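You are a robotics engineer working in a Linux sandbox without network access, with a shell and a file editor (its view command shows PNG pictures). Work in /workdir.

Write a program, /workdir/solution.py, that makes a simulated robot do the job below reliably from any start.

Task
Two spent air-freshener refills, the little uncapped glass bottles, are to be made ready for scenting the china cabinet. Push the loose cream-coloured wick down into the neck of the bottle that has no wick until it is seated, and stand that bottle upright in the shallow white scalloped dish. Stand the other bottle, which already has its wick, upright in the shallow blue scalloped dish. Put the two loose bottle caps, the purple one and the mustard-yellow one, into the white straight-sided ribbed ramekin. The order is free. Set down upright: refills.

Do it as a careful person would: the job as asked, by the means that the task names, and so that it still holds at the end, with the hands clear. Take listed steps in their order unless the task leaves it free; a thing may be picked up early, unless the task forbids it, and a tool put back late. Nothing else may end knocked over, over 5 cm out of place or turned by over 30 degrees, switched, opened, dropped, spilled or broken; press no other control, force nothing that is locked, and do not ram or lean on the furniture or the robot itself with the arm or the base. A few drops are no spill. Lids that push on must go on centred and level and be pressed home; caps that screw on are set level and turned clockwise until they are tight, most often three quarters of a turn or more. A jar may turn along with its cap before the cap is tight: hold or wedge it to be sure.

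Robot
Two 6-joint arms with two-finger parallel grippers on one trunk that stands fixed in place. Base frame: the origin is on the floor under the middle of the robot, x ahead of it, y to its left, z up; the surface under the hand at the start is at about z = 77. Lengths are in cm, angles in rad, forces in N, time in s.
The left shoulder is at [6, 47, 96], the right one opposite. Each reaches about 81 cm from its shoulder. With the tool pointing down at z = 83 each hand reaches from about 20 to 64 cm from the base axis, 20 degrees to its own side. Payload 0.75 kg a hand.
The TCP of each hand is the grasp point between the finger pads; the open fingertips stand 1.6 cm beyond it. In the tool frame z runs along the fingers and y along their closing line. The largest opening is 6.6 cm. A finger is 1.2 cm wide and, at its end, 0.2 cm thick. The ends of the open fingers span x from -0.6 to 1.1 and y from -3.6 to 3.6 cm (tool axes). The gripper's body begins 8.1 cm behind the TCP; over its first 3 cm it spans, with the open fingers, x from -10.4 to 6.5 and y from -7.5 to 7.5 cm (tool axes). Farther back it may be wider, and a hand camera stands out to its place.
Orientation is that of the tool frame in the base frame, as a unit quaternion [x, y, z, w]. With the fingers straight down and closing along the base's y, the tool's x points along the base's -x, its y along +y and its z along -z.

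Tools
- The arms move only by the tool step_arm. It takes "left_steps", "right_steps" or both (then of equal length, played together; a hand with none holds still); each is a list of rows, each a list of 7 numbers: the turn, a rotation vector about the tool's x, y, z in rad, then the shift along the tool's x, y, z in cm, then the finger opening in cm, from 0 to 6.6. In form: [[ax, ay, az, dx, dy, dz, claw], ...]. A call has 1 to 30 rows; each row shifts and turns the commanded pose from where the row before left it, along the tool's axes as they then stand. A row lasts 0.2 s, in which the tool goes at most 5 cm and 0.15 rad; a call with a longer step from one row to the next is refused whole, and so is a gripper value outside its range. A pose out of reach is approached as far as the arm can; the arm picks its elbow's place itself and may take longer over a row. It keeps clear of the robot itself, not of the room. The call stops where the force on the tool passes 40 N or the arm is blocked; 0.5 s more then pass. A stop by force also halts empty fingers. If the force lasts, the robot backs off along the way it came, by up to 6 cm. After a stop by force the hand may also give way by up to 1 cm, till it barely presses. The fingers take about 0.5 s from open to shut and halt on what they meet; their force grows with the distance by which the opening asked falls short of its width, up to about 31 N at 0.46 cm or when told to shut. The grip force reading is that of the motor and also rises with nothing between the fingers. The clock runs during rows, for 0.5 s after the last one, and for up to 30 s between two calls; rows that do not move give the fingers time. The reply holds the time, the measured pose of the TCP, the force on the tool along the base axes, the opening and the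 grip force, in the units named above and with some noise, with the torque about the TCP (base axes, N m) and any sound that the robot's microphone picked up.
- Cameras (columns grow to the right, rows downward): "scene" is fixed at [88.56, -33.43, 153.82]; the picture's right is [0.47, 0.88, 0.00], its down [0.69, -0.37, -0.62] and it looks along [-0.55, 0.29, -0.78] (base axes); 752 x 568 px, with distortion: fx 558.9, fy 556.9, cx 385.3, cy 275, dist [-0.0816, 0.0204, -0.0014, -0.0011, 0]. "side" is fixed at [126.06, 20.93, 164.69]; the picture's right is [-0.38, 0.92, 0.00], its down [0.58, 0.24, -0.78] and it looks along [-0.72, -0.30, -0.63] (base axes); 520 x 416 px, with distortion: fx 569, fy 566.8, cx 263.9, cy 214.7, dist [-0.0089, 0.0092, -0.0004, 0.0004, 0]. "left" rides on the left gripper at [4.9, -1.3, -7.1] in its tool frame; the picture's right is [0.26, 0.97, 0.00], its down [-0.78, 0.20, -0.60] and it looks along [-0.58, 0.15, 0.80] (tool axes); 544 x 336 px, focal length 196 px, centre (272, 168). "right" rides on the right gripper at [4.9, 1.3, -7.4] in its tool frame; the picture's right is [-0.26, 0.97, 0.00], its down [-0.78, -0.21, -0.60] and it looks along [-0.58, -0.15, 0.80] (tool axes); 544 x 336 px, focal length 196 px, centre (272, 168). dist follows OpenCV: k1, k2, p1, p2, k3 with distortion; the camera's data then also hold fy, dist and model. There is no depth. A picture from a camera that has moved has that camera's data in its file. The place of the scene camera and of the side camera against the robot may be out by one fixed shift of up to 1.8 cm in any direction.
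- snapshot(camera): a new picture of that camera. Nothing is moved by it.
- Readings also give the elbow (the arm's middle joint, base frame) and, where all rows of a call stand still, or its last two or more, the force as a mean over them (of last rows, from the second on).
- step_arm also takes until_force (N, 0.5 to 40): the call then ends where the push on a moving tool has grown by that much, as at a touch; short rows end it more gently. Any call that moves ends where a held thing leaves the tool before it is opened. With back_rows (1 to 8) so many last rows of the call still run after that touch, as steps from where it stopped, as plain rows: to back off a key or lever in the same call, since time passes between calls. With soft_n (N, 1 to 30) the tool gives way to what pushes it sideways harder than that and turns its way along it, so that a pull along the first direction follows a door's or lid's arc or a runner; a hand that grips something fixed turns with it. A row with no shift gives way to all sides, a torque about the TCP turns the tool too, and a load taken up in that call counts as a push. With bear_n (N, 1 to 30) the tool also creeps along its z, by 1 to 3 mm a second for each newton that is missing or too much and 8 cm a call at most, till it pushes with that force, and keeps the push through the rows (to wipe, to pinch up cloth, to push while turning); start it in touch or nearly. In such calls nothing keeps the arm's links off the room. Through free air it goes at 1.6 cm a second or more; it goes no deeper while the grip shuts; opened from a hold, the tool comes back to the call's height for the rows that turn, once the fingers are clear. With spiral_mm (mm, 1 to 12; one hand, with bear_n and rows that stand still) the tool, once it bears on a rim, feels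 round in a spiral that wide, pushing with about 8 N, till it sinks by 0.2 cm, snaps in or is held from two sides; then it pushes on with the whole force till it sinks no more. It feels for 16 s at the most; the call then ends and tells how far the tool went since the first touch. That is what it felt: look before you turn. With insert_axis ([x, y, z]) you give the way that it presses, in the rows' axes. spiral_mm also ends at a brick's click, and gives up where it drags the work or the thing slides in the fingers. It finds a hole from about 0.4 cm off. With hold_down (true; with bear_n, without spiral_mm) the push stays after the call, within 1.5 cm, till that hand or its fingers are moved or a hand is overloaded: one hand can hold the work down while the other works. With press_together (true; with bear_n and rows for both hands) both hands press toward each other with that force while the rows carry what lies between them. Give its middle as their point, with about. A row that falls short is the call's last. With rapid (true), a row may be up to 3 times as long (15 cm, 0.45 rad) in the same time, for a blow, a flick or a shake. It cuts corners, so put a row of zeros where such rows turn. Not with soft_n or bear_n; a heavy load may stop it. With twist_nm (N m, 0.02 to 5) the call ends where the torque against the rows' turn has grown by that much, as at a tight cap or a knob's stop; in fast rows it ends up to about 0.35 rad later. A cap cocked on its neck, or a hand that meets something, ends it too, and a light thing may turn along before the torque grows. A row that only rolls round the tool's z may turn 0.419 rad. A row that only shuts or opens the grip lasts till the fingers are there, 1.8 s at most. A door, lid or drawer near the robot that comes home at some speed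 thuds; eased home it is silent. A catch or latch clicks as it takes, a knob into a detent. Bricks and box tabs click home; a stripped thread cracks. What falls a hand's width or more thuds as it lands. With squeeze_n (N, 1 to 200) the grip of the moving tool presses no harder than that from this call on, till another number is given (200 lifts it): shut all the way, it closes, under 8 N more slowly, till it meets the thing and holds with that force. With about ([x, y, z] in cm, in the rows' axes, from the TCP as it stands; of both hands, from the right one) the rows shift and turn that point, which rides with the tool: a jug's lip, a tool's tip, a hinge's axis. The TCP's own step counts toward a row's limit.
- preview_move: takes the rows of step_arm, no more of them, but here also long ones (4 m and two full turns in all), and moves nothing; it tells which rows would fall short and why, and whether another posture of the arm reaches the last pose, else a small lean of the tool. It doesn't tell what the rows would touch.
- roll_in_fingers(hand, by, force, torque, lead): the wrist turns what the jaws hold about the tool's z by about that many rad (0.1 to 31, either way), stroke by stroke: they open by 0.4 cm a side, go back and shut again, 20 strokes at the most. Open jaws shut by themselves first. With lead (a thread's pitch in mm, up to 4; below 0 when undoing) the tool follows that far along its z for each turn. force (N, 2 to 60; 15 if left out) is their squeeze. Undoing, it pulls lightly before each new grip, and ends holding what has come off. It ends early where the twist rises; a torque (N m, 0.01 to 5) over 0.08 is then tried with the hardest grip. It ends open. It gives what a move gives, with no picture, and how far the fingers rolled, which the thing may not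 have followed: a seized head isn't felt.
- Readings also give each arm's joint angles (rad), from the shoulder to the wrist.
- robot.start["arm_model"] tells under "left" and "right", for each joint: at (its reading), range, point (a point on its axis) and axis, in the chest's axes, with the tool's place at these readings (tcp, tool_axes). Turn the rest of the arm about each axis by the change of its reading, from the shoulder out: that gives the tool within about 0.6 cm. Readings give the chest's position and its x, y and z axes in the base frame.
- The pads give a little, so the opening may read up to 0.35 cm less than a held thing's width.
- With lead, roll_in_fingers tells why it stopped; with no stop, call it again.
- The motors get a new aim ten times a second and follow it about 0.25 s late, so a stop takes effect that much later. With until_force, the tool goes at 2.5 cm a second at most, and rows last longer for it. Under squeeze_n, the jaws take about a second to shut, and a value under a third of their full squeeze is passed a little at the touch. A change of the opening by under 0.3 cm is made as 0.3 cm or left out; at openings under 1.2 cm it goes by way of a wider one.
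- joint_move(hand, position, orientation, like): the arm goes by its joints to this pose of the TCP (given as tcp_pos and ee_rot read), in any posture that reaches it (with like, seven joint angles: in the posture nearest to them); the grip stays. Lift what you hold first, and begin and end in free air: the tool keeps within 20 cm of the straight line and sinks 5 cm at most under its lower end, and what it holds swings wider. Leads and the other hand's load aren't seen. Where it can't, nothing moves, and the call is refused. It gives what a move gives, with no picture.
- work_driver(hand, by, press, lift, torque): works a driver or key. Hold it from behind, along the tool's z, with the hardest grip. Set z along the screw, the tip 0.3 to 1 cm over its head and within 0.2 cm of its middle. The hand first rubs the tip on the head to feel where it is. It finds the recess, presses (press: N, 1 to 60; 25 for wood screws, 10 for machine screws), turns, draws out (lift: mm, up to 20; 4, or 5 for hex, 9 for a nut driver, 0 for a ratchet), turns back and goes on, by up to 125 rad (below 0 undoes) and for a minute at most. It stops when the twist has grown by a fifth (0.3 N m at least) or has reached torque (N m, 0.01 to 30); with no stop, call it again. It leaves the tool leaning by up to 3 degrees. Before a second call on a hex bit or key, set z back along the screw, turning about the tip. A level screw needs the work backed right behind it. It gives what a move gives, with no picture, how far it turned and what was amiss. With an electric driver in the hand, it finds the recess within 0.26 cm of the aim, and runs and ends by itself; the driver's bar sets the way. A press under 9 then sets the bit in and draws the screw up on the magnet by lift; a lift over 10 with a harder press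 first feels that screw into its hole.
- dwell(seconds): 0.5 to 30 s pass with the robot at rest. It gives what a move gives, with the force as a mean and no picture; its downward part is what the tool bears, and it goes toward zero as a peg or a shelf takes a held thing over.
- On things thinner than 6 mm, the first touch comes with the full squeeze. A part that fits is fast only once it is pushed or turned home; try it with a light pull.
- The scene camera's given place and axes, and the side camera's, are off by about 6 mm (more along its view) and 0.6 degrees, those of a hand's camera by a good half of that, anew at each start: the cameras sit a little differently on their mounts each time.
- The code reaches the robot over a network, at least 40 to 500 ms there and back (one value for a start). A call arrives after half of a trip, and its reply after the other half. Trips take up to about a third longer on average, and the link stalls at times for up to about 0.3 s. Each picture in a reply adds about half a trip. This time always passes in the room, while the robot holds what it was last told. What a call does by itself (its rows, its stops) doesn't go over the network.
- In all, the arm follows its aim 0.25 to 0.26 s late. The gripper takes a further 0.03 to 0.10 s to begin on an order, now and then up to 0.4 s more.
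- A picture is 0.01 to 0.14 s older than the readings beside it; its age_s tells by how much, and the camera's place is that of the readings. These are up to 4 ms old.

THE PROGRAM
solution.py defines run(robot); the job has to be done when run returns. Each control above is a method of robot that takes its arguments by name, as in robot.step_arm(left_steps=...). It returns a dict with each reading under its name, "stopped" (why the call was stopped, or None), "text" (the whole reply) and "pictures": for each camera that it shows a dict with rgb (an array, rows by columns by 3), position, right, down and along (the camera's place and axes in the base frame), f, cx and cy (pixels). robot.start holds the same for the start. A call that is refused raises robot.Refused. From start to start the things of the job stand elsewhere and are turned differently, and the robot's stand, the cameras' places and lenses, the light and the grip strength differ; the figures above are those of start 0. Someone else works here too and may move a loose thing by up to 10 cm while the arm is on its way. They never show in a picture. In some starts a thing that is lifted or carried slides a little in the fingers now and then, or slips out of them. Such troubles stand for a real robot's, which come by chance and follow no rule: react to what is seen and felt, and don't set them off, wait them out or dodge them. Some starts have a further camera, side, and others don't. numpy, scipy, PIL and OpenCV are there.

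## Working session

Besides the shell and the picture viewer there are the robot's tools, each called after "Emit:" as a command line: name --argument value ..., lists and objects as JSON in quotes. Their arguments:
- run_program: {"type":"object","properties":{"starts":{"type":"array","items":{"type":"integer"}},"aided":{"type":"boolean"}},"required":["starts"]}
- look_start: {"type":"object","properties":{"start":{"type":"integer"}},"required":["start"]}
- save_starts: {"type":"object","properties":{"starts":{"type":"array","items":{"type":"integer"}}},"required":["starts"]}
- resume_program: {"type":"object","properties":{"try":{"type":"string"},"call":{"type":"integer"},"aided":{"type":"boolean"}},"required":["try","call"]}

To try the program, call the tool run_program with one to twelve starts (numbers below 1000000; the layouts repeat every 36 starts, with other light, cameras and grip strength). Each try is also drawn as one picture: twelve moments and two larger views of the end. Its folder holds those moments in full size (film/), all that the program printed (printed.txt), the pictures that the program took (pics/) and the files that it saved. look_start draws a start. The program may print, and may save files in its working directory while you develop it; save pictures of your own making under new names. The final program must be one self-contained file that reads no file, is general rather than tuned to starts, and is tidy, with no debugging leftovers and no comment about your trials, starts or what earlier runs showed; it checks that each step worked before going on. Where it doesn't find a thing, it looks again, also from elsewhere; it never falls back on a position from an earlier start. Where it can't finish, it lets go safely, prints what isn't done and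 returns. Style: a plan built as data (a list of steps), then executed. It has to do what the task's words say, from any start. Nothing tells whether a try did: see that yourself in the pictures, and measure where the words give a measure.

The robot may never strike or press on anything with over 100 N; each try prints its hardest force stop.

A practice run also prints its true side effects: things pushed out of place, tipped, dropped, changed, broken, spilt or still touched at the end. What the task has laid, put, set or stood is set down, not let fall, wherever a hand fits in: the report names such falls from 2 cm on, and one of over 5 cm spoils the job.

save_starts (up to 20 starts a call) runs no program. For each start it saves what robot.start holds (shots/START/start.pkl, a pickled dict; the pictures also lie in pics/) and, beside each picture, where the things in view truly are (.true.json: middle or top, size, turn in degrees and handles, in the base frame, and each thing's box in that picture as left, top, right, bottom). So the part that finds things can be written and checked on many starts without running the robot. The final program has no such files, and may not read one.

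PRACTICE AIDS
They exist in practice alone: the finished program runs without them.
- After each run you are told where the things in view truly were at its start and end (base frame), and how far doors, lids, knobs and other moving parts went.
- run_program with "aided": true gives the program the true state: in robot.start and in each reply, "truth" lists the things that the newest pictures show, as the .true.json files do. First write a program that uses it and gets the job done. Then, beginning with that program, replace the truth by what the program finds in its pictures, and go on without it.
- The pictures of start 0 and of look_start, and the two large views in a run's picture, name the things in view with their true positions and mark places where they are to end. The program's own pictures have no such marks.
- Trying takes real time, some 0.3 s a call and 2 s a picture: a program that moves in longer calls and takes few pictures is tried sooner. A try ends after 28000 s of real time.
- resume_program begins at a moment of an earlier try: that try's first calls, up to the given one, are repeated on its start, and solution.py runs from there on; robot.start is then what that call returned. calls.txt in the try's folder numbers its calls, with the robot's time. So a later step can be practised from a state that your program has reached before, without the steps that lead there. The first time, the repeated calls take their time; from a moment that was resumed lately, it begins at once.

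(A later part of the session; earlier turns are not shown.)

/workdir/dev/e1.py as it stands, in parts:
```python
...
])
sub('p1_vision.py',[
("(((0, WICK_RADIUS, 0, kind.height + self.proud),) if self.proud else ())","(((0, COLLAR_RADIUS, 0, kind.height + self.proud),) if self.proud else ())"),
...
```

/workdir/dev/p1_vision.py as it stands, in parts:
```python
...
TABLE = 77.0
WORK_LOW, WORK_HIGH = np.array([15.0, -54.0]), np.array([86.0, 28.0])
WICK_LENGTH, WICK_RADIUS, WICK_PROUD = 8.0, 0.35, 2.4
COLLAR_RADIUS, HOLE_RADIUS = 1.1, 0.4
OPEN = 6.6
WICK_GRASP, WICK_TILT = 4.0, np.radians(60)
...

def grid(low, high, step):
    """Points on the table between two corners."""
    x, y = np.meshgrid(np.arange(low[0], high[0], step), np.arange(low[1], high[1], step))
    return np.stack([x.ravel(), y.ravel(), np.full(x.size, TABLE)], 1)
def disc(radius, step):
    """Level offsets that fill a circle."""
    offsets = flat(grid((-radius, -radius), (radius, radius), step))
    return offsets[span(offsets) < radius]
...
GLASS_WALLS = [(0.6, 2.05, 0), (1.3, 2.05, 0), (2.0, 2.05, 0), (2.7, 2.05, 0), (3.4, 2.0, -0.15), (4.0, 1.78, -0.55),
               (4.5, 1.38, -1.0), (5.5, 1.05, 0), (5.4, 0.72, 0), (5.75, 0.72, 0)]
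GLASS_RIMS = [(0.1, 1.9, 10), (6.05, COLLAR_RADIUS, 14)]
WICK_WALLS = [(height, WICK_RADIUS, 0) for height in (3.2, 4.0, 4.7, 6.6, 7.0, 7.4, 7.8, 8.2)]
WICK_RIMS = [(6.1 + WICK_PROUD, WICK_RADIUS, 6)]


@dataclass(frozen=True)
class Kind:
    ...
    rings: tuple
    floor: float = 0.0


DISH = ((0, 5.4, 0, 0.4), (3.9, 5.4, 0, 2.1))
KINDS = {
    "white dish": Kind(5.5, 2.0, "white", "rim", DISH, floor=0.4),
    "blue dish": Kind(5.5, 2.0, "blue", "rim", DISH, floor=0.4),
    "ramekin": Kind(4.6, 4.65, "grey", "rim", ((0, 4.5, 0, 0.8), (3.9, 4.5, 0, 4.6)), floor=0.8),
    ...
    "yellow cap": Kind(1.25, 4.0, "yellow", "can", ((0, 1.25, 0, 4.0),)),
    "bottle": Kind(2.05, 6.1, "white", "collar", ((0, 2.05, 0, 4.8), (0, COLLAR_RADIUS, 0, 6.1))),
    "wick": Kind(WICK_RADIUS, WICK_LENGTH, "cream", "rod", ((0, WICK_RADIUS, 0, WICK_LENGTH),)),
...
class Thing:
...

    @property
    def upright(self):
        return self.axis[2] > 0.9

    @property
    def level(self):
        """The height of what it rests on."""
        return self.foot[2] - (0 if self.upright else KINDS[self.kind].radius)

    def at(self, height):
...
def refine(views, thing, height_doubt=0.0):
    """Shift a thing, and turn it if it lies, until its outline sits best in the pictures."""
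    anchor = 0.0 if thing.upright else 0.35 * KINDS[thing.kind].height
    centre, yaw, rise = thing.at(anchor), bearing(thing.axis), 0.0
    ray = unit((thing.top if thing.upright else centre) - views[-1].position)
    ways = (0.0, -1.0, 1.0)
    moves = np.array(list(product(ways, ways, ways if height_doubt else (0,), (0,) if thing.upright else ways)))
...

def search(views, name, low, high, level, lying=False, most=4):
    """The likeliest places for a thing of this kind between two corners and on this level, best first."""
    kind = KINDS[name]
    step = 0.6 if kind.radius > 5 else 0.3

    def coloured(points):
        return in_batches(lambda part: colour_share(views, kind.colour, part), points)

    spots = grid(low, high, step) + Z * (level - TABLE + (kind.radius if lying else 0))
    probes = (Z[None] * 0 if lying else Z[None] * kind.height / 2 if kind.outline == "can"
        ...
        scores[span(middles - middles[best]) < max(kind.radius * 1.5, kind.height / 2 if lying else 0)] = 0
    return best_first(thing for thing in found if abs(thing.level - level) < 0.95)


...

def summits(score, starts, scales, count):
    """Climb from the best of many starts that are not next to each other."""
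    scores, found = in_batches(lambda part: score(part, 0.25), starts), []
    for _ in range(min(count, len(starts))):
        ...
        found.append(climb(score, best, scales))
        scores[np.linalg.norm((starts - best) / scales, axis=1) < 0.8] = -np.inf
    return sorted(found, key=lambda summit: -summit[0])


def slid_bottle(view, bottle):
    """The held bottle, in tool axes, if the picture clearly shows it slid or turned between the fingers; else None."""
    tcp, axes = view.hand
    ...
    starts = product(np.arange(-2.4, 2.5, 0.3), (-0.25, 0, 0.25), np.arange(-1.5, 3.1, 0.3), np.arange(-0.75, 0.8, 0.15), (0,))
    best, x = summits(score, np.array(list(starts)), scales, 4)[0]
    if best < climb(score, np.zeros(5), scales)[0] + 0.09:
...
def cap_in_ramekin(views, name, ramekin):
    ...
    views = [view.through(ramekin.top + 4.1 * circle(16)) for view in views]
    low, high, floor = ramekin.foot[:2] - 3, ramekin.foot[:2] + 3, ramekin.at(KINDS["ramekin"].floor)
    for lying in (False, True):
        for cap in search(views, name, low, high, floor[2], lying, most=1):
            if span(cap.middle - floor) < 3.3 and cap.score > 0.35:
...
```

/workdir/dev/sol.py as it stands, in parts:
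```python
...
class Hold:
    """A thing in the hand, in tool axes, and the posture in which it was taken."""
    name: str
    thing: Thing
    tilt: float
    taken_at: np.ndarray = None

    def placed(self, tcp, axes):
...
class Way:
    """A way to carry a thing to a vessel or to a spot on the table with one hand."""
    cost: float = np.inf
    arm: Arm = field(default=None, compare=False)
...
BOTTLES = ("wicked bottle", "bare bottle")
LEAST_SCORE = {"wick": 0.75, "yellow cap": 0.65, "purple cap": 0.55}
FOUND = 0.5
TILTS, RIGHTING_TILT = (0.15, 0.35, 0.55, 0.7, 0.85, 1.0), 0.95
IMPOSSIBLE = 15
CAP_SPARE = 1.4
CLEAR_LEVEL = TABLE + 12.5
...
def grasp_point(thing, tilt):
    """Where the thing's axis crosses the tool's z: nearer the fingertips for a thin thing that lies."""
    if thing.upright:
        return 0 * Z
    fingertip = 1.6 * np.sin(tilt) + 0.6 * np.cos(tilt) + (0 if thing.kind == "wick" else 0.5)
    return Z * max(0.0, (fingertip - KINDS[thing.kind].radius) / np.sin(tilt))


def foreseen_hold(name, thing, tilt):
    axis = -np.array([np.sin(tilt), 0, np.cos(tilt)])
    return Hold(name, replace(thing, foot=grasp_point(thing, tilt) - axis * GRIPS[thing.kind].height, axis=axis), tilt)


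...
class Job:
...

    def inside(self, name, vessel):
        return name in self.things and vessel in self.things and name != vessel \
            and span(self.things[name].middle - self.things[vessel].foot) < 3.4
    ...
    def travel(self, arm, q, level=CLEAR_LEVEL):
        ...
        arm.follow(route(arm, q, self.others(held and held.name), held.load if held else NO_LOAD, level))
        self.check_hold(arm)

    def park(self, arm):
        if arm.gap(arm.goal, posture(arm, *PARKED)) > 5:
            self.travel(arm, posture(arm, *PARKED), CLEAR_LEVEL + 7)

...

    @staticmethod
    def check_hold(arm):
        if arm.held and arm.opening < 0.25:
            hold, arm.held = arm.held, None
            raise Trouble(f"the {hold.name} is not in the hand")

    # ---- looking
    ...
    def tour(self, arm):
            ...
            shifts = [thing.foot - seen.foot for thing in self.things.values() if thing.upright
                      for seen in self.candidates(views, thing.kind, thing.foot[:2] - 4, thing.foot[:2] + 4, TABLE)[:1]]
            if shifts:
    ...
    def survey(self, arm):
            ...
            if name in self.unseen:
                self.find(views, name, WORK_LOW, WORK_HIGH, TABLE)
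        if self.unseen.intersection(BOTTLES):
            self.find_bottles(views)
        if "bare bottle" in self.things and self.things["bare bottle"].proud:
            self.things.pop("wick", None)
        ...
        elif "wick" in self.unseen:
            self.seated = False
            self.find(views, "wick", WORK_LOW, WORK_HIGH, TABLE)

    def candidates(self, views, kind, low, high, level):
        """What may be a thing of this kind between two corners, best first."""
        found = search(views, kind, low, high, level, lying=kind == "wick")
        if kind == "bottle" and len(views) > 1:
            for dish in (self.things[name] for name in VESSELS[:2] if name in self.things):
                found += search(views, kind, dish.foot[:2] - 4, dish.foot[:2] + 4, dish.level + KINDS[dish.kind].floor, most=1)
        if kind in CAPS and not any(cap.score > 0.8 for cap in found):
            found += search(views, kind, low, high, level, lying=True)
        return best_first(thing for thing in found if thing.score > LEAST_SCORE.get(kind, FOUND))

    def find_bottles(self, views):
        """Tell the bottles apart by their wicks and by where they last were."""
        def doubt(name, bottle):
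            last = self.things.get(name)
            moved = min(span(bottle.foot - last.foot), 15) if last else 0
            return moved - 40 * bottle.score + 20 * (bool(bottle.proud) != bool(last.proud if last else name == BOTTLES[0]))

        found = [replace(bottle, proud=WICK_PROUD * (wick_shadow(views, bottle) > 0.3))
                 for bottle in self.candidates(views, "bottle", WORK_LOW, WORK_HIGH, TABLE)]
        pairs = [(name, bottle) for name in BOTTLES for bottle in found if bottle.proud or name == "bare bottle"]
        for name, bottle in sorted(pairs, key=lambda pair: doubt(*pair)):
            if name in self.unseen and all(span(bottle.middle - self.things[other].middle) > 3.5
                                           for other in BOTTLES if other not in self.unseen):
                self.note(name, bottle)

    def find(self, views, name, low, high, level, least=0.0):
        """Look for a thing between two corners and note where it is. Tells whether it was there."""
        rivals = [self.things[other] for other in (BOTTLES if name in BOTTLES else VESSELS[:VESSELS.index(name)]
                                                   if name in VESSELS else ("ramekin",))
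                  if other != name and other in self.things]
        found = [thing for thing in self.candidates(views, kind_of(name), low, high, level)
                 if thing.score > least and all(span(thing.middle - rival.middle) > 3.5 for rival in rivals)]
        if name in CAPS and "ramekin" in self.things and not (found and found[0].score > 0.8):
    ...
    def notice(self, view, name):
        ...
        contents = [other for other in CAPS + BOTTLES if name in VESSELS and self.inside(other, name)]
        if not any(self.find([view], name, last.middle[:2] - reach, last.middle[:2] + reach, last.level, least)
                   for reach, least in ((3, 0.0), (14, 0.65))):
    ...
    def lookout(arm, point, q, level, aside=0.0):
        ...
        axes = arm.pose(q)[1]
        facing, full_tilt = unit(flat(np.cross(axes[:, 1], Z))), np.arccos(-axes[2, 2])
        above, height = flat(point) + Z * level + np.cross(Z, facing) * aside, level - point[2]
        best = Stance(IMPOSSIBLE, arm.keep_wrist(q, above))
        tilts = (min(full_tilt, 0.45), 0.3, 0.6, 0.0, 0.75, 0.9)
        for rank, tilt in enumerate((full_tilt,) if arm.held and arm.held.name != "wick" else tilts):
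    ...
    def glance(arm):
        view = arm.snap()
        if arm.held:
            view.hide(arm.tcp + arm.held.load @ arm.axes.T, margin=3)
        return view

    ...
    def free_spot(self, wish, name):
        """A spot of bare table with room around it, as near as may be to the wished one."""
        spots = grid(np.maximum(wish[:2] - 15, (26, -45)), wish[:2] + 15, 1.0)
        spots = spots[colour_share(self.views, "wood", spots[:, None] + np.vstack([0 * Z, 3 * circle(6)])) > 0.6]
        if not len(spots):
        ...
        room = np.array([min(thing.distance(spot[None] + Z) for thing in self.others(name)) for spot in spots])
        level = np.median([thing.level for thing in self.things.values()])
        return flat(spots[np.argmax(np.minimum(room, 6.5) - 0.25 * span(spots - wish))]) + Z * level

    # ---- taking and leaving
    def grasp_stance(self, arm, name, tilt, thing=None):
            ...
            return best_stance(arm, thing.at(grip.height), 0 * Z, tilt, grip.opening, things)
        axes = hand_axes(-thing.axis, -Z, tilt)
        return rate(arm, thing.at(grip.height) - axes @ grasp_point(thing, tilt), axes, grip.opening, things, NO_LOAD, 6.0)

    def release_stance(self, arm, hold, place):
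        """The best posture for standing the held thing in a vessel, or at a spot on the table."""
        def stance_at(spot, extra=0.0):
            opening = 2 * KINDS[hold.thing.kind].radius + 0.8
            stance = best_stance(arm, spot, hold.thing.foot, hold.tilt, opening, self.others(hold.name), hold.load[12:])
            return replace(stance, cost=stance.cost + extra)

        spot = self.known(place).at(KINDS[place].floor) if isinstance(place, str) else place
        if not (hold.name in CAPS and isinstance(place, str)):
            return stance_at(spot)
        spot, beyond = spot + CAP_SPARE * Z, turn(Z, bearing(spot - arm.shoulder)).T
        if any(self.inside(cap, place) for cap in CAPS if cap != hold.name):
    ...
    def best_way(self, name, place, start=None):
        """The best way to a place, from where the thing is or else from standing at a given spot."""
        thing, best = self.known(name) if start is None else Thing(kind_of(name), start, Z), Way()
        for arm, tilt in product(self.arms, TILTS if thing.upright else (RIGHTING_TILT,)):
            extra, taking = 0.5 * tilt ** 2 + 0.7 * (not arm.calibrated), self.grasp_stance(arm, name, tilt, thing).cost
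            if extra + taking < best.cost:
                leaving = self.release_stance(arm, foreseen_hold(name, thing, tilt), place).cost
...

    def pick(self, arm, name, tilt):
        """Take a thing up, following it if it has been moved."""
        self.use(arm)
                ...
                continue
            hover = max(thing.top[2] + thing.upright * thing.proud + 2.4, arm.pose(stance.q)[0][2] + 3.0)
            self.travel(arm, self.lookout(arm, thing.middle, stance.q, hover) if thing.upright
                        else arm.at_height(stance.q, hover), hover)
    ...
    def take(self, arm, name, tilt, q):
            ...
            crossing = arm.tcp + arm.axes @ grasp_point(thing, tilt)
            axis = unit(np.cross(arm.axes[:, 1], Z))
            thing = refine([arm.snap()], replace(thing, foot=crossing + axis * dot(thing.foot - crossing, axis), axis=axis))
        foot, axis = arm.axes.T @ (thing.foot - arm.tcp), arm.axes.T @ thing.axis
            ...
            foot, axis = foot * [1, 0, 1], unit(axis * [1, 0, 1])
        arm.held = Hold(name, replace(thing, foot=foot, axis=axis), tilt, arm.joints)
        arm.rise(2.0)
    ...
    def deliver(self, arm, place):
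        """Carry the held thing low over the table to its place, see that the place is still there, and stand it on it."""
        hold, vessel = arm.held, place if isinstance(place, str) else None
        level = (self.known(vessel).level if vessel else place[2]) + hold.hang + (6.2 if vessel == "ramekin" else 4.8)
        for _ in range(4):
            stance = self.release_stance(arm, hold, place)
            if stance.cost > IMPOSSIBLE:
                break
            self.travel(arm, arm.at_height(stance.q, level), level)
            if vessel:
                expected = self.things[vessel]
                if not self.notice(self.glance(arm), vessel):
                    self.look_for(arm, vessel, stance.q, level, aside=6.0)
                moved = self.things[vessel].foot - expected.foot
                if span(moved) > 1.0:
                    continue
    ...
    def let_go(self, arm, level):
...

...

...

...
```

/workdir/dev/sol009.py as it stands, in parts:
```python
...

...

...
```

```bash
cd /workdir/dev; python - <<'E'
from ed import sub
sub('p1_vision.py',[
('COLLAR_RADIUS, HOLE_RADIUS = 1.1, 0.4\n','COLLAR_RADIUS, HOLE_RADIUS, PLUG_RADIUS, PLUG_HEIGHT = 1.1, 0.4, 0.72, 5.5\n'),
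('(5.4, 0.72, 0), (5.75, 0.72, 0)]','(5.4, PLUG_RADIUS, 0), (5.75, PLUG_RADIUS, 0)]'),
('''    floor: float = 0.0

''','''    floor: float = 0.0

    def sink(self, axis):
        """How far the lowest point is below the middle of the foot, for each direction of the axis."""
        return np.max([outer * span(axis) - end * axis[..., 2] for _, outer, *ends in self.rings for end in ends], axis=0)

'''),
('((0, 2.05, 0, 4.8), (0, COLLAR_RADIUS, 0, 6.1))','((0, 2.05, 0, 3.1), (0, 1.7, 0, 4.2), (0, COLLAR_RADIUS, 0, 6.1))'),
('''        return self.foot[2] - (0 if self.upright else KINDS[self.kind].radius)
''','''        return self.foot[2] - KINDS[self.kind].sink(self.axis)

    def set_on(self, level):
        return replace(self, foot=self.foot + Z * (level - self.level))
'''),
('''def slid_bottle(view, bottle):
''','''def fallen_poses(x, level):
    """Bottles that lie on this level, each given by the x and y of its plug, its bearing and its slope."""
    axis = heading(x[:, 2]) * np.cos(x[:, 3:]) + Z * np.sin(x[:, 3:])
    return np.c_[x[:, :2] - PLUG_HEIGHT * axis[:, :2], level + KINDS["bottle"].sink(axis)], axis


def fallen_bottles(views, starts, level, most):
    """The lying bottles that fit the pictures best, sought from these poses. Their pale plugs show the most clearly."""
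    def score(x, slack):
        def plug(view):
            spine = foot[:, None] + axis[:, None] * (PLUG_HEIGHT + np.tile(ticks(-0.3, 0.3, 3), (2, 1)))
            out = unit(np.cross(axis[:, None], spine - view.position)) * np.sign(ticks(-1, 1, 6))
            reach = np.maximum(1.2 * view.pixel_size(spine), slack)
            inside, seen_in = view.sample(spine + out * np.maximum(PLUG_RADIUS - reach, 0.2))
            outside, seen_out = view.sample(spine + out * (PLUG_RADIUS + reach))
            return seen_mean(np.tanh(contrast("cream", inside, outside)), seen_in & seen_out), seen_in & seen_out

        foot, axis = fallen_poses(x, level)
        return 0.8 * glass_support(views, foot, axis, False, slack) + 0.4 * glass_support(views, foot, axis, True, slack) \\
            + 0.3 * abs(over_views(views, plug))

    return [Thing("bottle", *(part[0] for part in fallen_poses(x[None], level)), score)
            for score, x in summits(score, starts, np.array([1, 1, 0.4, 0.3]), most)]


def search_fallen(views, low, high, level, most=4):
    """The likeliest lying bottles with their plugs between two corners, best first."""
    starts = np.array([(*spot[:2], 0, slope) for spot in grid(low, high, 0.5) for slope in FALLEN_SLOPES])
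    foot, axis = fallen_poses(starts, level)
    pale = in_batches(lambda plug: abs(stands_out(views, "cream", plug, 1.7 * circle(6))) * colour_share(views, "cream", plug[:, None]),
                      foot + PLUG_HEIGHT * axis)
    starts = starts[np.argsort(-pale)[:400], None] + np.arange(24)[:, None] * [0, 0, np.pi / 12, 0]
    return fallen_bottles(views, starts.reshape(-1, 4), level, most)


def slid_bottle(view, bottle):
'''),
('''WICK_RIMS = [(6.1 + WICK_PROUD, WICK_RADIUS, 6)]
''','''WICK_RIMS = [(6.1 + WICK_PROUD, WICK_RADIUS, 6)]
FALLEN_SLOPES = (-0.31, 0.0, 0.18)
'''),
])
E
cat p1_vision.py p2_arm.py p3_plan.py p4_job.py > sol.py
cat > t27.py <<'E'
from t23 import *
import time
def sh(b): return '%s %.0f %.0f sc %.2f'%(b.middle,np.degrees(bearing(b.axis))%360,np.degrees(np.arcsin(b.axis[2])),b.score)
for run,lo,hi,side in (('013_start33',402,453,'right'),('013_start5',270,321,'right'),('012_start9',187,278,'right'),('012_start9',187,278,'left')):
    st,log=getlog(run); V=pickle.load(open(f'/tmp/views_{run}.pkl','rb'))
    vs=[v for i,h,v in V if lo<=i<=hi and h==side][:14]
    for v in vs: v.grains={}
    T=truth_at(log,st,lo,hi); print(run,side)
    r=np.array(T['ramekin']['centre']); rk=search(vs,'ramekin',r[:2]-4,r[:2]+4,TABLE)[0]; lev=rk.level; print('ramekin off',rk.middle-r)
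    t=time.time(); F=search_fallen(vs,WORK_LOW,WORK_HIGH,lev,6); print('  %.1fs'%(time.time()-t))
    for b in F: print('    ',sh(b))
    for n in ('vanilla','lavender'):
        b,w=(np.array(T[n+k]['centre']) for k in(' refill bottle',' wick')); a=unit(w-b)
        if T[n+' refill bottle']['tilt']<30: continue
        print(n,b,'%.0f'%(np.degrees(bearing(a))%360),90-T[n+' wick']['tilt']); l=lev+0.4*(run=='012_start9')
        print('   local',sh(search_fallen(vs,b[:2]-6,b[:2]+6,l,3)[0]))
        for v in vs:
            if v.sample(b+ticks(-3,4,5)*a)[1].all() and np.linalg.norm(v.position-b)<27:
                t=time.time(); print('   single d %.0f'%np.linalg.norm(v.position-b),sh(search_fallen([v],b[:2]-6,b[:2]+6,l,3)[0]),'%.1fs'%(time.time()-t))
E
python t27.py
```

```text
013_start33 right
ramekin off [ 0.52 -0.42  0.21]
  7.9s
     [ 47.06 -32.41  79.35] 250 -22 sc 0.63
     [ 47.06 -32.41  79.35] 250 -22 sc 0.63
     [ 47.14 -32.39  79.17] 249 -15 sc 0.62
     [ 39.5  -15.07  79.19] 268 -14 sc 0.60
     [ 39.44 -15.21  79.42] 269 -24 sc 0.59
     [ 39.44 -15.22  79.65] 269 -30 sc 0.58
vanilla [ 46.9 -32.1  78.9] 247 -11
   local [ 47.06 -32.41  79.35] 250 -22 sc 0.63
lavender [ 39.1 -14.9  78.9] 270 -17
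   local [ 39.5  -15.07  79.19] 268 -14 sc 0.60
013_start5 right
ramekin off [-0.13  0.92 -0.12]
  7.8s
     [ 42.9  -32.27  79.13] 258 -25 sc 0.62
     [ 42.97 -32.21  78.84] 257 -16 sc 0.61
     [ 39.4  -16.71  78.87] 272 -12 sc 0.57
     [ 39.4  -16.71  78.87] 272 -12 sc 0.57
     [ 39.4  -16.7   78.87] 272 -12 sc 0.57
     [ 40.44 -36.52  78.87] 43 -13 sc 0.40
vanilla [ 42.5 -33.   78.9] 255 -17
   local [ 42.9  -32.27  79.13] 258 -25 sc 0.62
lavender [ 39.3 -17.6  78.9] 270 -17
   local [ 39.4  -16.71  78.87] 272 -12 sc 0.57
012_start9 right
ramekin off [ 1.72 -1.53  0.22]
  8.0s
     [86.53 13.44 79.51] 186 5 sc 0.48
     [86.53 13.44 79.51] 186 5 sc 0.48
     [86.68 13.54 79.51] 186 5 sc 0.48
     [86.54 13.39 79.51] 182 5 sc 0.48
     [57.55 26.1  79.24] 270 -1 sc 0.46
     [76.05 24.22 79.17] 9 -18 sc 0.44
lavender [43.4 13.9 79.8] 56 8
   local [45.45 13.16 80.07] 53 9 sc 0.49
012_start9 left
ramekin off [-0.56 -0.5  -0.09]
  7.7s
     [ 86.62 -11.98  78.92] 119 -8 sc 0.57
     [ 86.62 -11.97  78.92] 119 -9 sc 0.57
     [ 86.46 -11.88  78.92] 119 -8 sc 0.57
     [42.87 13.56 79.71] 60 16 sc 0.56
     [ 85.98 -11.5   78.92] 118 -7 sc 0.55
     [83.14 -7.23 78.92] 312 -7 sc 0.50
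lavender [43.4 13.9 79.8] 56 8
   local [42.81 13.61 79.96] 59 13 sc 0.57
```

```bash
cd /workdir/dev; python - <<'E'
from ed import sub
sub('p1_vision.py',[
('''def summits(score, starts, scales, count):
    """Climb from the best of many starts that are not next to each other."""
''','''def summits(score, starts, scales, apart, count):
    """Climb from the best of many starts that are so far apart along each of their numbers."""
'''),
('''        scores[np.linalg.norm((starts - best) / scales, axis=1) < 0.8] = -np.inf
''','''        scores[np.linalg.norm((starts - best) / apart, axis=1) < 1] = -np.inf
'''),
('np.array(list(starts)), scales, 4)[0]','np.array(list(starts)), scales, 0.8 * scales, 4)[0]'),
('summits(score, starts, np.array([1, 1, 0.4, 0.3]), most)]','summits(score, starts, np.array([1, 1, 0.4, 0.3]), np.array([2, 2, 9, 9]), most)]'),
('''            + 0.3 * abs(over_views(views, plug))
''','''            + 0.3 * abs(over_views(views, plug)) - 0.2 * abs(x[:, 3:] - FALLEN_SLOPES).min(1)
'''),
])
E
cat p1_vision.py p2_arm.py p3_plan.py p4_job.py > sol.py; sed -i 's/<27:/<36:/' t27.py; python t27.py
```

```text
013_start33 right
ramekin off [ 0.52 -0.42  0.21]
  8.5s
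     [ 47.12 -32.39  79.28] 250 -20 sc 0.62
     [ 39.49 -15.08  79.18] 268 -14 sc 0.59
     [ 66.45 -53.01  79.23] 348 0 sc 0.40
     [ 68.29 -53.21  79.79] 163 11 sc 0.36
     [57.46 22.87 79.16] 114 -18 sc 0.35
     [37.62 -0.86 79.75] 190 10 sc 0.34
vanilla [ 46.9 -32.1  78.9] 247 -11
   local [ 47.13 -32.4   79.16] 250 -18 sc 0.62
   single d 35 [ 47.03 -32.37  79.28] 252 -20 sc 0.65 0.4s
   single d 27 [ 47.15 -32.34  79.23] 223 -1 sc 0.64 0.4s
   single d 27 [ 47.09 -32.39  79.18] 249 -15 sc 0.78 0.4s
lavender [ 39.1 -14.9  78.9] 270 -17
   local [ 39.49 -15.08  79.18] 268 -14 sc 0.59
   single d 35 [ 39.39 -15.72  79.54] 265 6 sc 0.62 0.5s
   single d 29 [ 39.4  -15.1   79.17] 269 -16 sc 0.70 0.4s
   single d 31 [ 39.4  -15.29  79.39] 271 -23 sc 0.75 0.4s
   single d 28 [ 39.49 -15.12  79.16] 268 -18 sc 0.75 0.4s
013_start5 right
ramekin off [-0.13  0.92 -0.12]
  8.5s
     [ 42.95 -32.23  79.02] 257 -22 sc 0.60
     [ 39.4  -16.71  78.87] 272 -12 sc 0.55
     [ 80.62 -11.77  79.42] 28 10 sc 0.37
     [ 60.76 -51.75  78.9 ] 355 0 sc 0.36
     [ 62.28 -51.73  79.42] 344 10 sc 0.35
     [ 19.35 -27.62  78.83] 270 -18 sc 0.33
vanilla [ 42.5 -33.   78.9] 255 -17
   local [ 42.95 -32.23  79.02] 257 -22 sc 0.60
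   single d 33 [ 42.84 -32.27  79.23] 258 -27 sc 0.69 0.4s
   single d 31 [ 42.82 -32.34  78.95] 260 -20 sc 0.64 0.4s
lavender [ 39.3 -17.6  78.9] 270 -17
   local [ 39.4  -16.71  78.87] 272 -12 sc 0.55
   single d 33 [ 39.35 -16.7   78.9 ] 269 0 sc 0.70 0.4s
   single d 29 [ 39.35 -16.86  78.9 ] 271 -6 sc 0.63 0.4s
   single d 31 [ 39.35 -16.52  78.9 ] 271 -7 sc 0.66 0.4s
   single d 28 [ 39.36 -16.87  78.83] 273 -18 sc 0.71 0.4s
   single d 35 [ 39.35 -16.8   78.95] 273 1 sc 0.61 0.4s
012_start9 right
ramekin off [ 1.72 -1.53  0.22]
  8.2s
     [86.79 13.65 79.42] 183 3 sc 0.46
     [57.55 26.05 79.24] 269 0 sc 0.46
     [76.05 24.22 79.17] 9 -18 sc 0.44
     [55.19 20.11 79.75] 50 10 sc 0.37
     [ 82.99 -44.35  79.24] 258 0 sc 0.36
     [ 82.84 -32.91  79.75] 262 10 sc 0.35
lavender [43.4 13.9 79.8] 56 8
   local [45.4  13.07 80.15] 53 10 sc 0.48
012_start9 left
ramekin off [-0.56 -0.5  -0.09]
  7.5s
     [42.92 13.62 79.64] 59 15 sc 0.55
     [ 86.62 -11.97  78.92] 119 -9 sc 0.54
     [82.71 -7.04 78.93] 314 -3 sc 0.48
     [84.34 -9.61 79.45] 310 10 sc 0.41
     [ 84.9  -34.85  78.93] 90 0 sc 0.37
     [37.23 10.67 78.93] 132 0 sc 0.34
lavender [43.4 13.9 79.8] 56 8
   local [42.86 13.59 79.88] 59 11 sc 0.56
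   single d 30 [43.08 13.55 79.33] 53 -4 sc 0.64 0.4s
   single d 30 [43.42 14.29 79.26] 47 -18 sc 0.65 0.4s
   single d 28 [42.9  13.53 79.26] 53 -18 sc 0.59 0.4s
   single d 33 [42.09 12.67 79.48] 43 -23 sc 0.57 0.4s
```

```bash
cd /workdir/dev; cp p4_job.py p4_job.bak2; cp p1_vision.py p1_vision.bak2; python - <<'E'
from ed import sub
sub('p1_vision.py',[
('''    """Shift a thing, and turn it if it lies, until its outline sits best in the pictures."""
''','''    """Shift a thing, and turn it if it lies, until its outline sits best in the pictures."""
    if thing.kind == "bottle" and not thing.upright:
        starts = np.array([(*thing.at(PLUG_HEIGHT)[:2], bearing(thing.axis), slope) for slope in FALLEN_SLOPES])
        return replace(best_first(fallen_bottles(views, start[None], thing.level, 1)[0] for start in starts)[0], proud=thing.proud)
'''),
('''    """The likeliest places for a thing of this kind between two corners and on this level, best first."""
    kind = KINDS[name]
''','''    """The likeliest places for a thing of this kind between two corners and on this level, best first."""
    if name == "bottle" and lying:
        return search_fallen(views, low - 3, high + 3, level, most)
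    kind = KINDS[name]
'''),
('''    return best_first(thing for thing in found if abs(thing.level - level) < 0.95)
''','''    if name == "bottle":
        found = [replace(thing, score=thing.score + glass_support(views, thing.foot[None], Z[None], False)[0] - 0.15)
                 for thing in found]
    return best_first(thing for thing in found if abs(thing.level - level) < 0.95)
'''),
])
sub('p4_job.py',[
('''    """A thing in the hand, in tool axes, and the posture in which it was taken."""
    name: str
    thing: Thing
    tilt: float
    taken_at: np.ndarray = None
''','''    """A thing in the hand, in tool axes."""
    name: str
    thing: Thing

    @property
    def tilt(self):
        """The angle between the fingers and the thing's axis."""
        return float(np.arctan2(-self.thing.axis[0], -self.thing.axis[2]))
'''),
('''    """A way to carry a thing to a vessel or to a spot on the table with one hand."""
''','''    """A way to carry a thing with one hand to a place: a vessel's name, or the thing as it is to be on the table."""
'''),
('''LEAST_SCORE = {"wick": 0.75, "yellow cap": 0.65, "purple cap": 0.55}''','''LEAST_SCORE = {"wick": 0.75, "yellow cap": 0.65, "purple cap": 0.55, "bottle": 0.45}'''),
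('''TILTS, RIGHTING_TILT = (0.15, 0.35, 0.55, 0.7, 0.85, 1.0), 0.95
IMPOSSIBLE = 15
''','''TILTS = (0.15, 0.35, 0.55, 0.7, 0.85, 1.0)
RIGHTING_TILTS = (0.9, 1.05, 1.2, -0.75, -0.95)
TURNING_TILTS = (1.3, 1.6, 1.9, -1.3, -1.6, -1.9)
AWKWARD, IMPOSSIBLE = 6, 15
'''),
('''    """Where the thing's axis crosses the tool's z: nearer the fingertips for a thin thing that lies."""
    if thing.upright:
        return 0 * Z
    fingertip = 1.6 * np.sin(tilt) + 0.6 * np.cos(tilt) + (0 if thing.kind == "wick" else 0.5)
    return Z * max(0.0, (fingertip - KINDS[thing.kind].radius) / np.sin(tilt))
''','''    """Where the thing's axis crosses the tool's z: nearer the fingertips for a thing that lies."""
    if thing.upright:
        return 0 * Z
    steepness = abs(tilt) + np.arcsin(thing.axis[2])
    fingertip = 1.6 * np.sin(steepness) + 0.6 * abs(np.cos(steepness)) + (0 if thing.kind == "wick" else 0.5)
    return Z * max(0.6, (fingertip - KINDS[thing.kind].radius) / np.sin(steepness))


def axes_over(thing, tilt):
    """Tool axes for holding a lying thing from above at this angle to its axis; below zero, with the hand turned over."""
    return hand_axes(-thing.axis, np.sign(tilt) * unit(thing.axis * thing.axis[2] - Z), tilt)
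'''),
('''GRIPS[thing.kind].height, axis=axis), tilt)
''','''GRIPS[thing.kind].height, axis=axis))
'''),
('''    def inside(self, name, vessel):
''','''    @property
    def table(self):
        """The height of the table as the cameras see it."""
        return np.median([self.things[name].level for name in VESSELS if name in self.things] or TABLE)

    def inside(self, name, vessel):
'''),
('''    @staticmethod
    def check_hold(arm):
        if arm.held and arm.opening < 0.25:
            hold, arm.held = arm.held, None
            raise Trouble(f"the {hold.name} is not in the hand")
''','''    def check_hold(self, arm):
        if arm.held and arm.opening < 0.25:
            hold, arm.held = arm.held, None
            self.things[hold.name] = hold.placed(arm.tcp, arm.axes).set_on(self.table)
            raise Trouble(f"the {hold.name} is not in the hand")
'''),
('''                      for seen in self.candidates(views, thing.kind, thing.foot[:2] - 4, thing.foot[:2] + 4, TABLE)[:1]]''',
 '''                      for seen in self.candidates(views, thing.kind, thing.foot, 4, TABLE)[:1]]'''),
('''                self.find(views, name, WORK_LOW, WORK_HIGH, TABLE)
        if self.unseen.intersection(BOTTLES):
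            self.find_bottles(views)
''','''                self.find(views, name, *WHOLE_TABLE, TABLE)
        if self.unseen.intersection(BOTTLES):
            self.find_bottles(views)
        for name in self.unseen.intersection(BOTTLES, self.things):
            self.find(views, name, self.things[name].middle, 16, self.table, FOUND, lying=True)
'''),
('''            self.seated = False
            self.find(views, "wick", WORK_LOW, WORK_HIGH, TABLE)

    def candidates(self, views, kind, low, high, level):
        """What may be a thing of this kind between two corners, best first."""
        found = search(views, kind, low, high, level, lying=kind == "wick")
        if kind == "bottle" and len(views) > 1:
            for dish in (self.things[name] for name in VESSELS[:2] if name in self.things):
                found += search(views, kind, dish.foot[:2] - 4, dish.foot[:2] + 4, dish.level + KINDS[dish.kind].floor, most=1)
        if kind in CAPS and not any(cap.score > 0.8 for cap in found):
            found += search(views, kind, low, high, level, lying=True)
        return''','''            self.find(views, "wick", *WHOLE_TABLE, TABLE, lying=True)

    def candidates(self, views, kind, centre, reach, level, lying=False):
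        """What may be a thing of this kind so far from a point, best first. Caps are sought standing and lying."""
        found = search(views, kind, centre, reach, level, lying and kind not in CAPS)
        if kind == "bottle" and len(views) > 1:
            for dish in (self.things[name] for name in VESSELS[:2] if name in self.things):
                if np.all(abs(dish.foot - centre)[:2] < reach):
                    found += search(views, kind, dish.foot, 4, dish.level + KINDS[dish.kind].floor, lying, most=1)
        if kind in CAPS and not any(cap.score > 0.8 for cap in found):
            found += search(views, kind, centre, reach, level, lying=True)
        return'''),
('''        """Tell the bottles apart by their wicks and by where they last were."""
        def doubt(name, bottle):
            last = self.things.get(name)
            moved = min(span(bottle.foot - last.foot), 15) if last else 0
            return moved - 40 * bottle.score + 20 * (bool(bottle.proud) != bool(last.proud if last else name == BOTTLES[0]))

        found = [replace(bottle, proud=WICK_PROUD * (wick_shadow(views, bottle) > 0.3))
                 for bottle in self.candidates(views, "bottle", WORK_LOW, WORK_HIGH, TABLE)]
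        pairs = [(name, bottle) for name in BOTTLES for bottle in found if bottle.proud or name == "bare bottle"]
''','''        """Tell the standing bottles apart by their wicks and by where they last were."""
        def moved(name, bottle):
            return min(span(bottle.foot - self.things[name].foot), 15) if name in self.things else 15

        def doubt(name, bottle):
            wicked = self.things[name].proud > 0 if name in self.things else name == "wicked bottle"
            return moved(name, bottle) - 40 * bottle.score + 20 * (bool(bottle.proud) != wicked)

        found = [replace(bottle, proud=WICK_PROUD * (wick_shadow(views, bottle) > 0.3))
                 for bottle in self.candidates(views, "bottle", *WHOLE_TABLE, TABLE)]
        pairs = [(name, bottle) for name in BOTTLES for bottle in found
                 if moved(name, bottle) < 2 or (bottle.score > FOUND + 0.05 and (bottle.proud or name == "bare bottle"))]
'''),
('''                self.note(name, bottle)

    def find(self, views, name, low, high, level, least=0.0):
        """Look for a thing between two corners and note where it is. Tells whether it was there."""
''','''                self.note(name, replace(bottle, proud=WICK_PROUD) if self.seated or name == "wicked bottle" else bottle)

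    def find(self, views, name, centre, reach, level, least=0.0, lying=False):
        """Look for a thing so far from a point and note where it is. Tells whether it was there."""
'''),
('self.candidates(views, kind_of(name), low, high, level)\n','self.candidates(views, kind_of(name), centre, reach, level, lying)\n'),
('''self.find([view], name, last.middle[:2] - reach, last.middle[:2] + reach, last.level, least)''','''self.find([view], name, last.middle, reach, last.level, least, not last.upright)'''),
('''        facing, full_tilt = unit(flat(np.cross(axes[:, 1], Z))), np.arccos(-axes[2, 2])
''','''        facing = unit(flat(np.cross(axes[:, 1], Z)))
        full_tilt = np.arctan2(facing @ axes[:, 2], -axes[2, 2])
'''),
('tilts = (min(full_tilt, 0.45), 0.3','tilts = (min(abs(full_tilt), 0.45), 0.3'),
('''        view = arm.snap()
        if arm.held:
            view.hide(arm.tcp + arm.held.load @ arm.axes.T, margin=3)
''','''        """A picture with the load marked as hiding the view. A bottle that it shows to have slid is taken as it now is."""
        view, hold = arm.snap(), arm.held
        if hold:
            if hold.name in BOTTLES:
                hold.thing = slid_bottle(view, hold.thing) or hold.thing
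            view.hide(arm.tcp + hold.load @ arm.axes.T, margin=3)
'''),
('''        """A spot of bare table with room around it, as near as may be to the wished one."""
''','''        """The thing as it would stand on bare table with room around it, as near as may be to the wished spot."""
'''),
('''        level = np.median([thing.level for thing in self.things.values()])
        return flat(spots[np.argmax(np.minimum(room, 6.5) - 0.25 * span(spots - wish))]) + Z * level
''','''        spot = spots[np.argmax(np.minimum(room, 6.5) - 0.25 * span(spots - wish))]
        return replace(self.things[name], foot=spot, axis=Z).set_on(self.table)
'''),
('''        axes = hand_axes(-thing.axis, -Z, tilt)
''','''        axes = axes_over(thing, tilt)
'''),
('''        """The best posture for standing the held thing in a vessel, or at a spot on the table."""
        def stance_at(spot, extra=0.0):
            opening = 2 * KINDS[hold.thing.kind].radius + 0.8
            stance = best_stance(arm, spot, hold.thing.foot, hold.tilt, opening, self.others(hold.name), hold.load[12:])
            return replace(stance, cost=stance.cost + extra)

        spot = self.known(place).at(KINDS[place].floor) if isinstance(place, str) else place
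        if not (hold.name in CAPS and isinstance(place, str)):
            return stance_at(spot)
''','''        """The best posture for leaving the held thing at its place. It may lean a little, as it rocks upright by itself."""
        def stance_at(spot, extra=0.0):
            tilt = np.clip(hold.tilt, -0.75, 1.0)
            stance = best_stance(arm, spot, hold.thing.foot, tilt, opening, things, hold.load[12:])
            return replace(stance, cost=stance.cost + extra + (tilt - hold.tilt) ** 4 / 0.18 ** 4)

        opening, things = 2 * KINDS[hold.thing.kind].radius + 0.8, self.others(hold.name)
        if isinstance(place, Thing):
            if place.upright:
                return stance_at(place.foot)
            axes = axes_over(place, hold.tilt)
            return rate(arm, place.foot - axes @ hold.thing.foot, axes, opening, things, hold.load, 6.0)
        spot = self.known(place).at(KINDS[place].floor)
        if hold.name not in CAPS:
            return stance_at(spot)
'''),
('''        """The best way to a place, from where the thing is or else from standing at a given spot."""
        thing, best = self.known(name) if start is None else Thing(kind_of(name), start, Z), Way()
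        for arm, tilt in product(self.arms, TILTS if thing.upright else (RIGHTING_TILT,)):
            extra, taking = 0.5 * tilt ** 2 + 0.7 * (not arm.calibrated), self.grasp_stance(arm, name, tilt, thing).cost
''','''        """The best way to a place, from where the thing is or else from a given start."""
        thing, best = start or self.known(name), Way()
        for arm, tilt in product(self.arms, TILTS if thing.upright else RIGHTING_TILTS if place.upright else TURNING_TILTS):
            extra = 0.5 * tilt ** 2 * thing.upright + 0.7 * (not arm.calibrated)
            taking = self.grasp_stance(arm, name, tilt, thing).cost
'''),
('''    def pick(self, arm, name, tilt):
''','''    def turning_way(self, name, tilts):
        """The best way to lay a lying thing down afresh, so that a hand can then take it at one of these angles."""
        thing, best = self.known(name), Way()
        slope = FALLEN_SLOPES[0] * (name in BOTTLES)
        for arm in self.arms:
            spot = self.free_spot(handy_place(arm, thing.middle), name).foot
            for axis in circle(12) * np.cos(slope) + Z * np.sin(slope):
                laid = replace(thing, foot=spot - axis * KINDS[thing.kind].height / 2, axis=axis).set_on(spot[2])
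                onward = min(self.grasp_stance(arm, name, tilt, laid).cost for tilt in tilts)
                if onward < min(best.cost, AWKWARD):
                    way = self.best_way(name, laid)
                    best = min(best, replace(way, cost=way.cost + onward))
        return best

    def pick(self, arm, name, tilt):
'''),
('''arm.pose(stance.q)[0][2] + 3.0)
            self.travel(arm, self.lookout''','''arm.pose(stance.q)[0][2] + 2.7 + KINDS[thing.kind].radius)
            self.travel(arm, self.lookout'''),
('''            axis = unit(np.cross(arm.axes[:, 1], Z))
''','''            axis = np.sign(tilt) * unit(np.cross(arm.axes[:, 1], Z))
'''),
('''replace(thing, foot=foot, axis=axis), tilt, arm.joints)''','''replace(thing, foot=foot, axis=axis))'''),
('''        """Carry the held thing low over the table to its place, see that the place is still there, and stand it on it."""
        hold, vessel = arm.held, place if isinstance(place, str) else None
        level = (self.known(vessel).level if vessel else place[2]) + hold.hang + (6.2 if vessel == "ramekin" else 4.8)
        for _ in range(4):
            stance = self.release_stance(arm, hold, place)
            if stance.cost > IMPOSSIBLE:
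                break
            self.travel(arm, arm.at_height(stance.q, level), level)
            if vessel:
                expected = self.things[vessel]
                if not self.notice(self.glance(arm), vessel):
''','''        """Carry the held thing low over the table and set it down, seeing that it and its place are as they were."""
        hold, vessel = arm.held, place if isinstance(place, str) else None
        for _ in range(6):
            carried, stance = hold.thing, self.release_stance(arm, hold, place)
            if stance.cost > IMPOSSIBLE:
                break
            level = arm.pose(stance.q)[0][2] + (4.0 if vessel == "ramekin" else 4.4)
            self.travel(arm, arm.at_height(stance.q, level), level)
            view = self.glance(arm)
            if hold.thing is not carried:
                continue
            if vessel:
                expected = self.things[vessel]
                if not self.notice(view, vessel):
'''),
('''                if span(moved) > 1.0:
''','''                if span(moved) > 1.0 or hold.thing is not carried:
'''),
('''            self.check_hold(arm)
            if not stands or arm.tcp[2] - resting > (2.0 if vessel == "ramekin" else 3.2):
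                raise Trouble(f"the {hold.name} did not come to stand where it should")
            return self.let_go(arm, resting - hold.hang)
''','''            if hold.name in BOTTLES:
                self.glance(arm)
            self.check_hold(arm)
            if abs(hold.tilt - Hold(hold.name, carried).tilt) > 0.2 or (hold.thing is not carried and not stands):
                arm.rise(2.5)
            elif not stands or arm.tcp[2] - resting > (2.0 if vessel == "ramekin" else 3.2):
                raise Trouble(f"the {hold.name} did not come to rest where it should")
            else:
                return self.let_go(arm, self.things[vessel].at(KINDS[vessel].floor)[2] if vessel else place.level)
'''),
('''        thing = replace(thing, axis=Z if thing.upright else unit(flat(thing.axis)))
        self.things[hold.name] = replace(thing, foot=thing.foot + Z * (level - thing.level))
''','''        self.things[hold.name] = replace(thing, axis=Z if thing.upright else unit(flat(thing.axis))).set_on(level)
'''),
('''    def put(self, name, vessel):
        """Stand a thing in a vessel, by way of the table where it lies awkwardly or no one hand reaches both."""
        for _ in range(4):
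            thing, way = self.known(name), self.best_way(name, vessel)
            if way.cost > 5:
                spot = self.free_spot(BETWEEN_ARMS if thing.upright else thing.middle, name)
                if span(spot - thing.foot) > 8 or not thing.upright:
''','''    def stand_up(self, name):
        """Stand a thing on the table if it has fallen over, turning it round first if it points the wrong way."""
        for _ in range(4):
            thing = self.known(name)
            if thing.upright:
                return
            way = min(self.best_way(name, self.free_spot(handy_place(arm, thing.middle), name)) for arm in self.arms)
            self.carry(name, way if way.cost < AWKWARD + 3 else min(way, self.turning_way(name, RIGHTING_TILTS)))
        raise Trouble(f"the {name} does not stand up")

    def put(self, name, vessel):
        """Stand a thing in a vessel, by way of the table if no one hand reaches both with ease."""
        for _ in range(4):
            self.stand_up(name)
            way = self.best_way(name, vessel)
            if way.cost > 5:
                spot = self.free_spot(BETWEEN_ARMS, name)
                if span(spot.foot - self.things[name].foot) > 8:
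'''),
('''        arm = self.arms[0]
        if not self.known(bottle).proud:
            hold = foreseen_hold(name, self.known(name), WICK_TILT)
            arm = min(self.arms, key=lambda arm: self.grasp_stance(arm, name, WICK_TILT).cost + 3 * (arm.side == "left"))
            thing, handy = self.things[bottle], handy_place(arm, self.things[bottle].foot)
            if not thing.upright or span(thing.foot - handy) > 11 or self.neck_stance(arm, hold, bottle).cost > 2.5:
''','''        def bother(arm):
            return self.grasp_stance(arm, name, WICK_TILT).cost + 3 * (arm.side == "left")

        arm = self.arms[0]
        self.stand_up(bottle)
        if not self.things[bottle].proud:
            hold = foreseen_hold(name, self.known(name), WICK_TILT)
            if min(map(bother, self.arms)) > AWKWARD + 3:
                self.carry(name, self.turning_way(name, (WICK_TILT,)))
            arm = min(self.arms, key=bother)
            handy = handy_place(arm, self.things[bottle].foot)
            if span(self.things[bottle].foot - handy) > 11 or self.neck_stance(arm, hold, bottle).cost > 2.5:
'''),
('''            hold = arm.held
            self.travel(arm, arm.shifted(hold.taken_at, Z * 4), max(arm.tcp[2], arm.pose(hold.taken_at)[0][2] + 4))
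            arm.lower(arm.shifted(hold.taken_at, -1.5 * Z), 0.4)
            self.let_go(arm, self.things[hold.name].level)
''','''            self.deliver(arm, self.things[arm.held.name])
'''),
('''            self.let_go(arm, TABLE)
''','''            self.let_go(arm, self.table)
'''),
('''    def due(self, job):
        return not self.done(job) and (self.after is None or self.after.done(job))

''',''),
('''    job, tries = Job(robot), dict.fromkeys(PLAN, 0)
''','''    def pending(step):
        return step is not None and tries[step] < TRIES and not step.done(job)

    job, tries = Job(robot), dict.fromkeys(PLAN, 0)
'''),
('if not any(step.due(job) and tries[step] < TRIES for step in PLAN):','if not any(map(pending, PLAN)):'),
('if step.due(job) and tries[step] < TRIES:','if pending(step) and not pending(step.after):'),
])
sub('p1_vision.py',[
('WORK_LOW, WORK_HIGH = np.array([15.0, -54.0]), np.array([86.0, 28.0])\n','WHOLE_TABLE = np.array([50.5, -13.0, TABLE]), np.array([35.5, 41.0])\n'),
('''def grid(low, high, step):
    """Points on the table between two corners."""
''','''def grid(centre, reach, step):
    """Points on the table that are within this reach of a centre along x and along y."""
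    low, high = centre[:2] - reach, centre[:2] + reach
'''),
('grid((-radius, -radius), (radius, radius), step)','grid(0 * Z, radius, step)'),
('''def search(views, name, low, high, level, lying=False, most=4):
    """The likeliest places for a thing of this kind between two corners and on this level, best first."""
''','''def search(views, name, centre, reach, level, lying=False, most=4):
    """The likeliest places for a thing of this kind so far from a point and on this level, best first."""
'''),
('search_fallen(views, low - 3, high + 3, level, most)','search_fallen(views, centre, reach + 3, level, most)'),
('spots = grid(low, high, step) + Z','spots = grid(centre, reach, step) + Z'),
('''def search_fallen(views, low, high, level, most=4):
    """The likeliest lying bottles with their plugs between two corners, best first."""''','''def search_fallen(views, centre, reach, level, most):
    """The likeliest lying bottles with their plugs so far from a point, best first."""'''),
('for spot in grid(low, high, 0.5) for','for spot in grid(centre, reach, 0.5) for'),
('''    low, high, floor = ramekin.foot[:2] - 3, ramekin.foot[:2] + 3, ramekin.at(KINDS["ramekin"].floor)
''','''    floor = ramekin.at(KINDS["ramekin"].floor)
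'''),
('search(views, name, low, high, floor[2], lying, most=1)','search(views, name, floor, 3, floor[2], lying, most=1)'),
])
sub('p4_job.py',[
('''        spots = grid(np.maximum(wish[:2] - 15, (26, -45)), wish[:2] + 15, 1.0)
''','''        spots = grid(wish, 15, 1.0)
        spots = spots[(spots[:, 0] > 26) & (spots[:, 1] > -45)]
'''),
])
E
cat p1_vision.py p2_arm.py p3_plan.py p4_job.py > sol.py; python -c "import sol"; grep -n "WORK_\|taken_at\|RIGHTING_TILT\b" sol.py; cat exp_res.py exp_lay.py; cat ../runs/013_start33/calls.txt | sed -n 395,404p | cut -c1-100; ./nv.sh 013_start33 375 402; ./nv.sh 013_start5 240 270; ./nv.sh 012_start9 150 187
```

```text
# ---- development only: when resuming, the wicked bottle is the one in the blue dish
_fb = Job.find_bottles
def _fb2(s, views):
    if 'wicked bottle' not in s.things and _R[0].start['time'] > 1:
        s.things['wicked bottle'] = Thing('bottle', s.things['blue dish'].foot, Z, 1.0, WICK_PROUD)
        s.things['bare bottle'] = Thing('bottle', np.array([50., -60, 77]), Z, 1.0, WICK_PROUD)
    _fb(s, views)
Job.find_bottles = _fb2
del PLAN[4]
_ph = Job.press_home
def _ph2(s, *a):
    _ph(s, *a); raise _Abort
Job.press_home = _ph2


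# ---- development only: wick first, then lay the bottles down for pictures
def _lay(job, name, goal):
    arm = job.arms[0]; way = job.best_way(name, job.things[name].foot)
    job.pick(arm, name, 0.15)
    spot = job.free_spot(np.array([48., -30, 77]) if name == 'bare bottle' else np.array([40., -12, 77]), name)
    hold = arm.held; st = best_stance(arm, spot + Z * 2.4, 0 * Z, 0.9, 5.0, job.others(name))
    job.travel(arm, arm.at_height(st.q, 86), 86); job.glance(arm)
    arm.lower(arm.shifted(st.q, -1.5 * Z), 0.4); arm.held = None; arm.grip(OPEN); arm.rise(8.0, 1.0)
    job.things[name] = Thing('bottle', spot, Z); job.laid = getattr(job, 'laid', []) + [name]
    for lv, a in ((CLEAR_LEVEL, 0), (CLEAR_LEVEL + 9, 7)):
        job.travel(arm, job.lookout(arm, spot + 2 * Z, st.q, lv, a)); arm.snap()
    if len(job.laid) == 2:
        job.tour(arm); raise _Abort
_laid = lambda job, name, goal: name in getattr(job, 'laid', [])
PLAN[:] = [FIT_WICK, Step(_lay, _laid, 'wicked bottle', ''), Step(_lay, _laid, 'bare bottle', '')]
395 640.7 s step_arm
396 642.2 s step_arm
397 643.6 s step_arm
398 645.0 s step_arm
399 647.3 s step_arm
400 649.8 s step_arm
401 653.4 s step_arm
402 654.8 s dwell
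403 655.1 s snapshot
404 657.6 s step_arm
375 lower False r 56 left 0.73 xy [0.28 1.31] Fz 5.9 short 29 52 57 54 59 52 52 54 57 73
378 take  bare bottle op 4.03 foot [ 0.88 -0.    3.04] q [ 0.19  0.79  1.17 -0.01  1.05  0.03]
398 lower True r 46 left 2.82 xy [0.57 1.35] Fz 14.4 short 40 47 47 46 53 53 58 62 54 63 55 67 63 60 79 118
242 lower False r 50 left -0.22 xy [ 0.05 -0.34] Fz 5.8 short -22 -10 -20 -33 -15 -22 -19 -20 -15 -22
245 take  bare bottle op 3.84 foot [0.18 0.   2.22] q [ 0.19  0.59  1.56 -0.01  0.85 -0.  ]
266 lower True r 42 left 1.90 xy [ 0.15 -0.18] Fz 14.5 short -23 -19 -7 -2 -4 -11 -9 -27 -27 -16 -20 -15 -12 -15 -17 -8 30
153 notice  -> False blue dish: blue dish[42.97 10.63 77.28] sc 0.97
156 notice  -> True blue dish[43.07 10.75 77.28] sc 0.60
164 lower True r 69 left 3.20 xy [ 0.37 -0.03] Fz 10.4 short -87 -74 -82 -65 -57 -20 19
168 let_go  
172 notice  -> False wicked bottle: bottle[43.51 10.77 77.68] sc 0.84 proud
175 notice  -> False wicked bottle: bottle[43.51 10.77 77.68] sc 0.84 proud
178 notice  -> False wicked bottle: bottle[43.51 10.77 77.68] sc 0.84 proud
178 MAKE SAFE Trouble: the wicked bottle is no longer where it was
```

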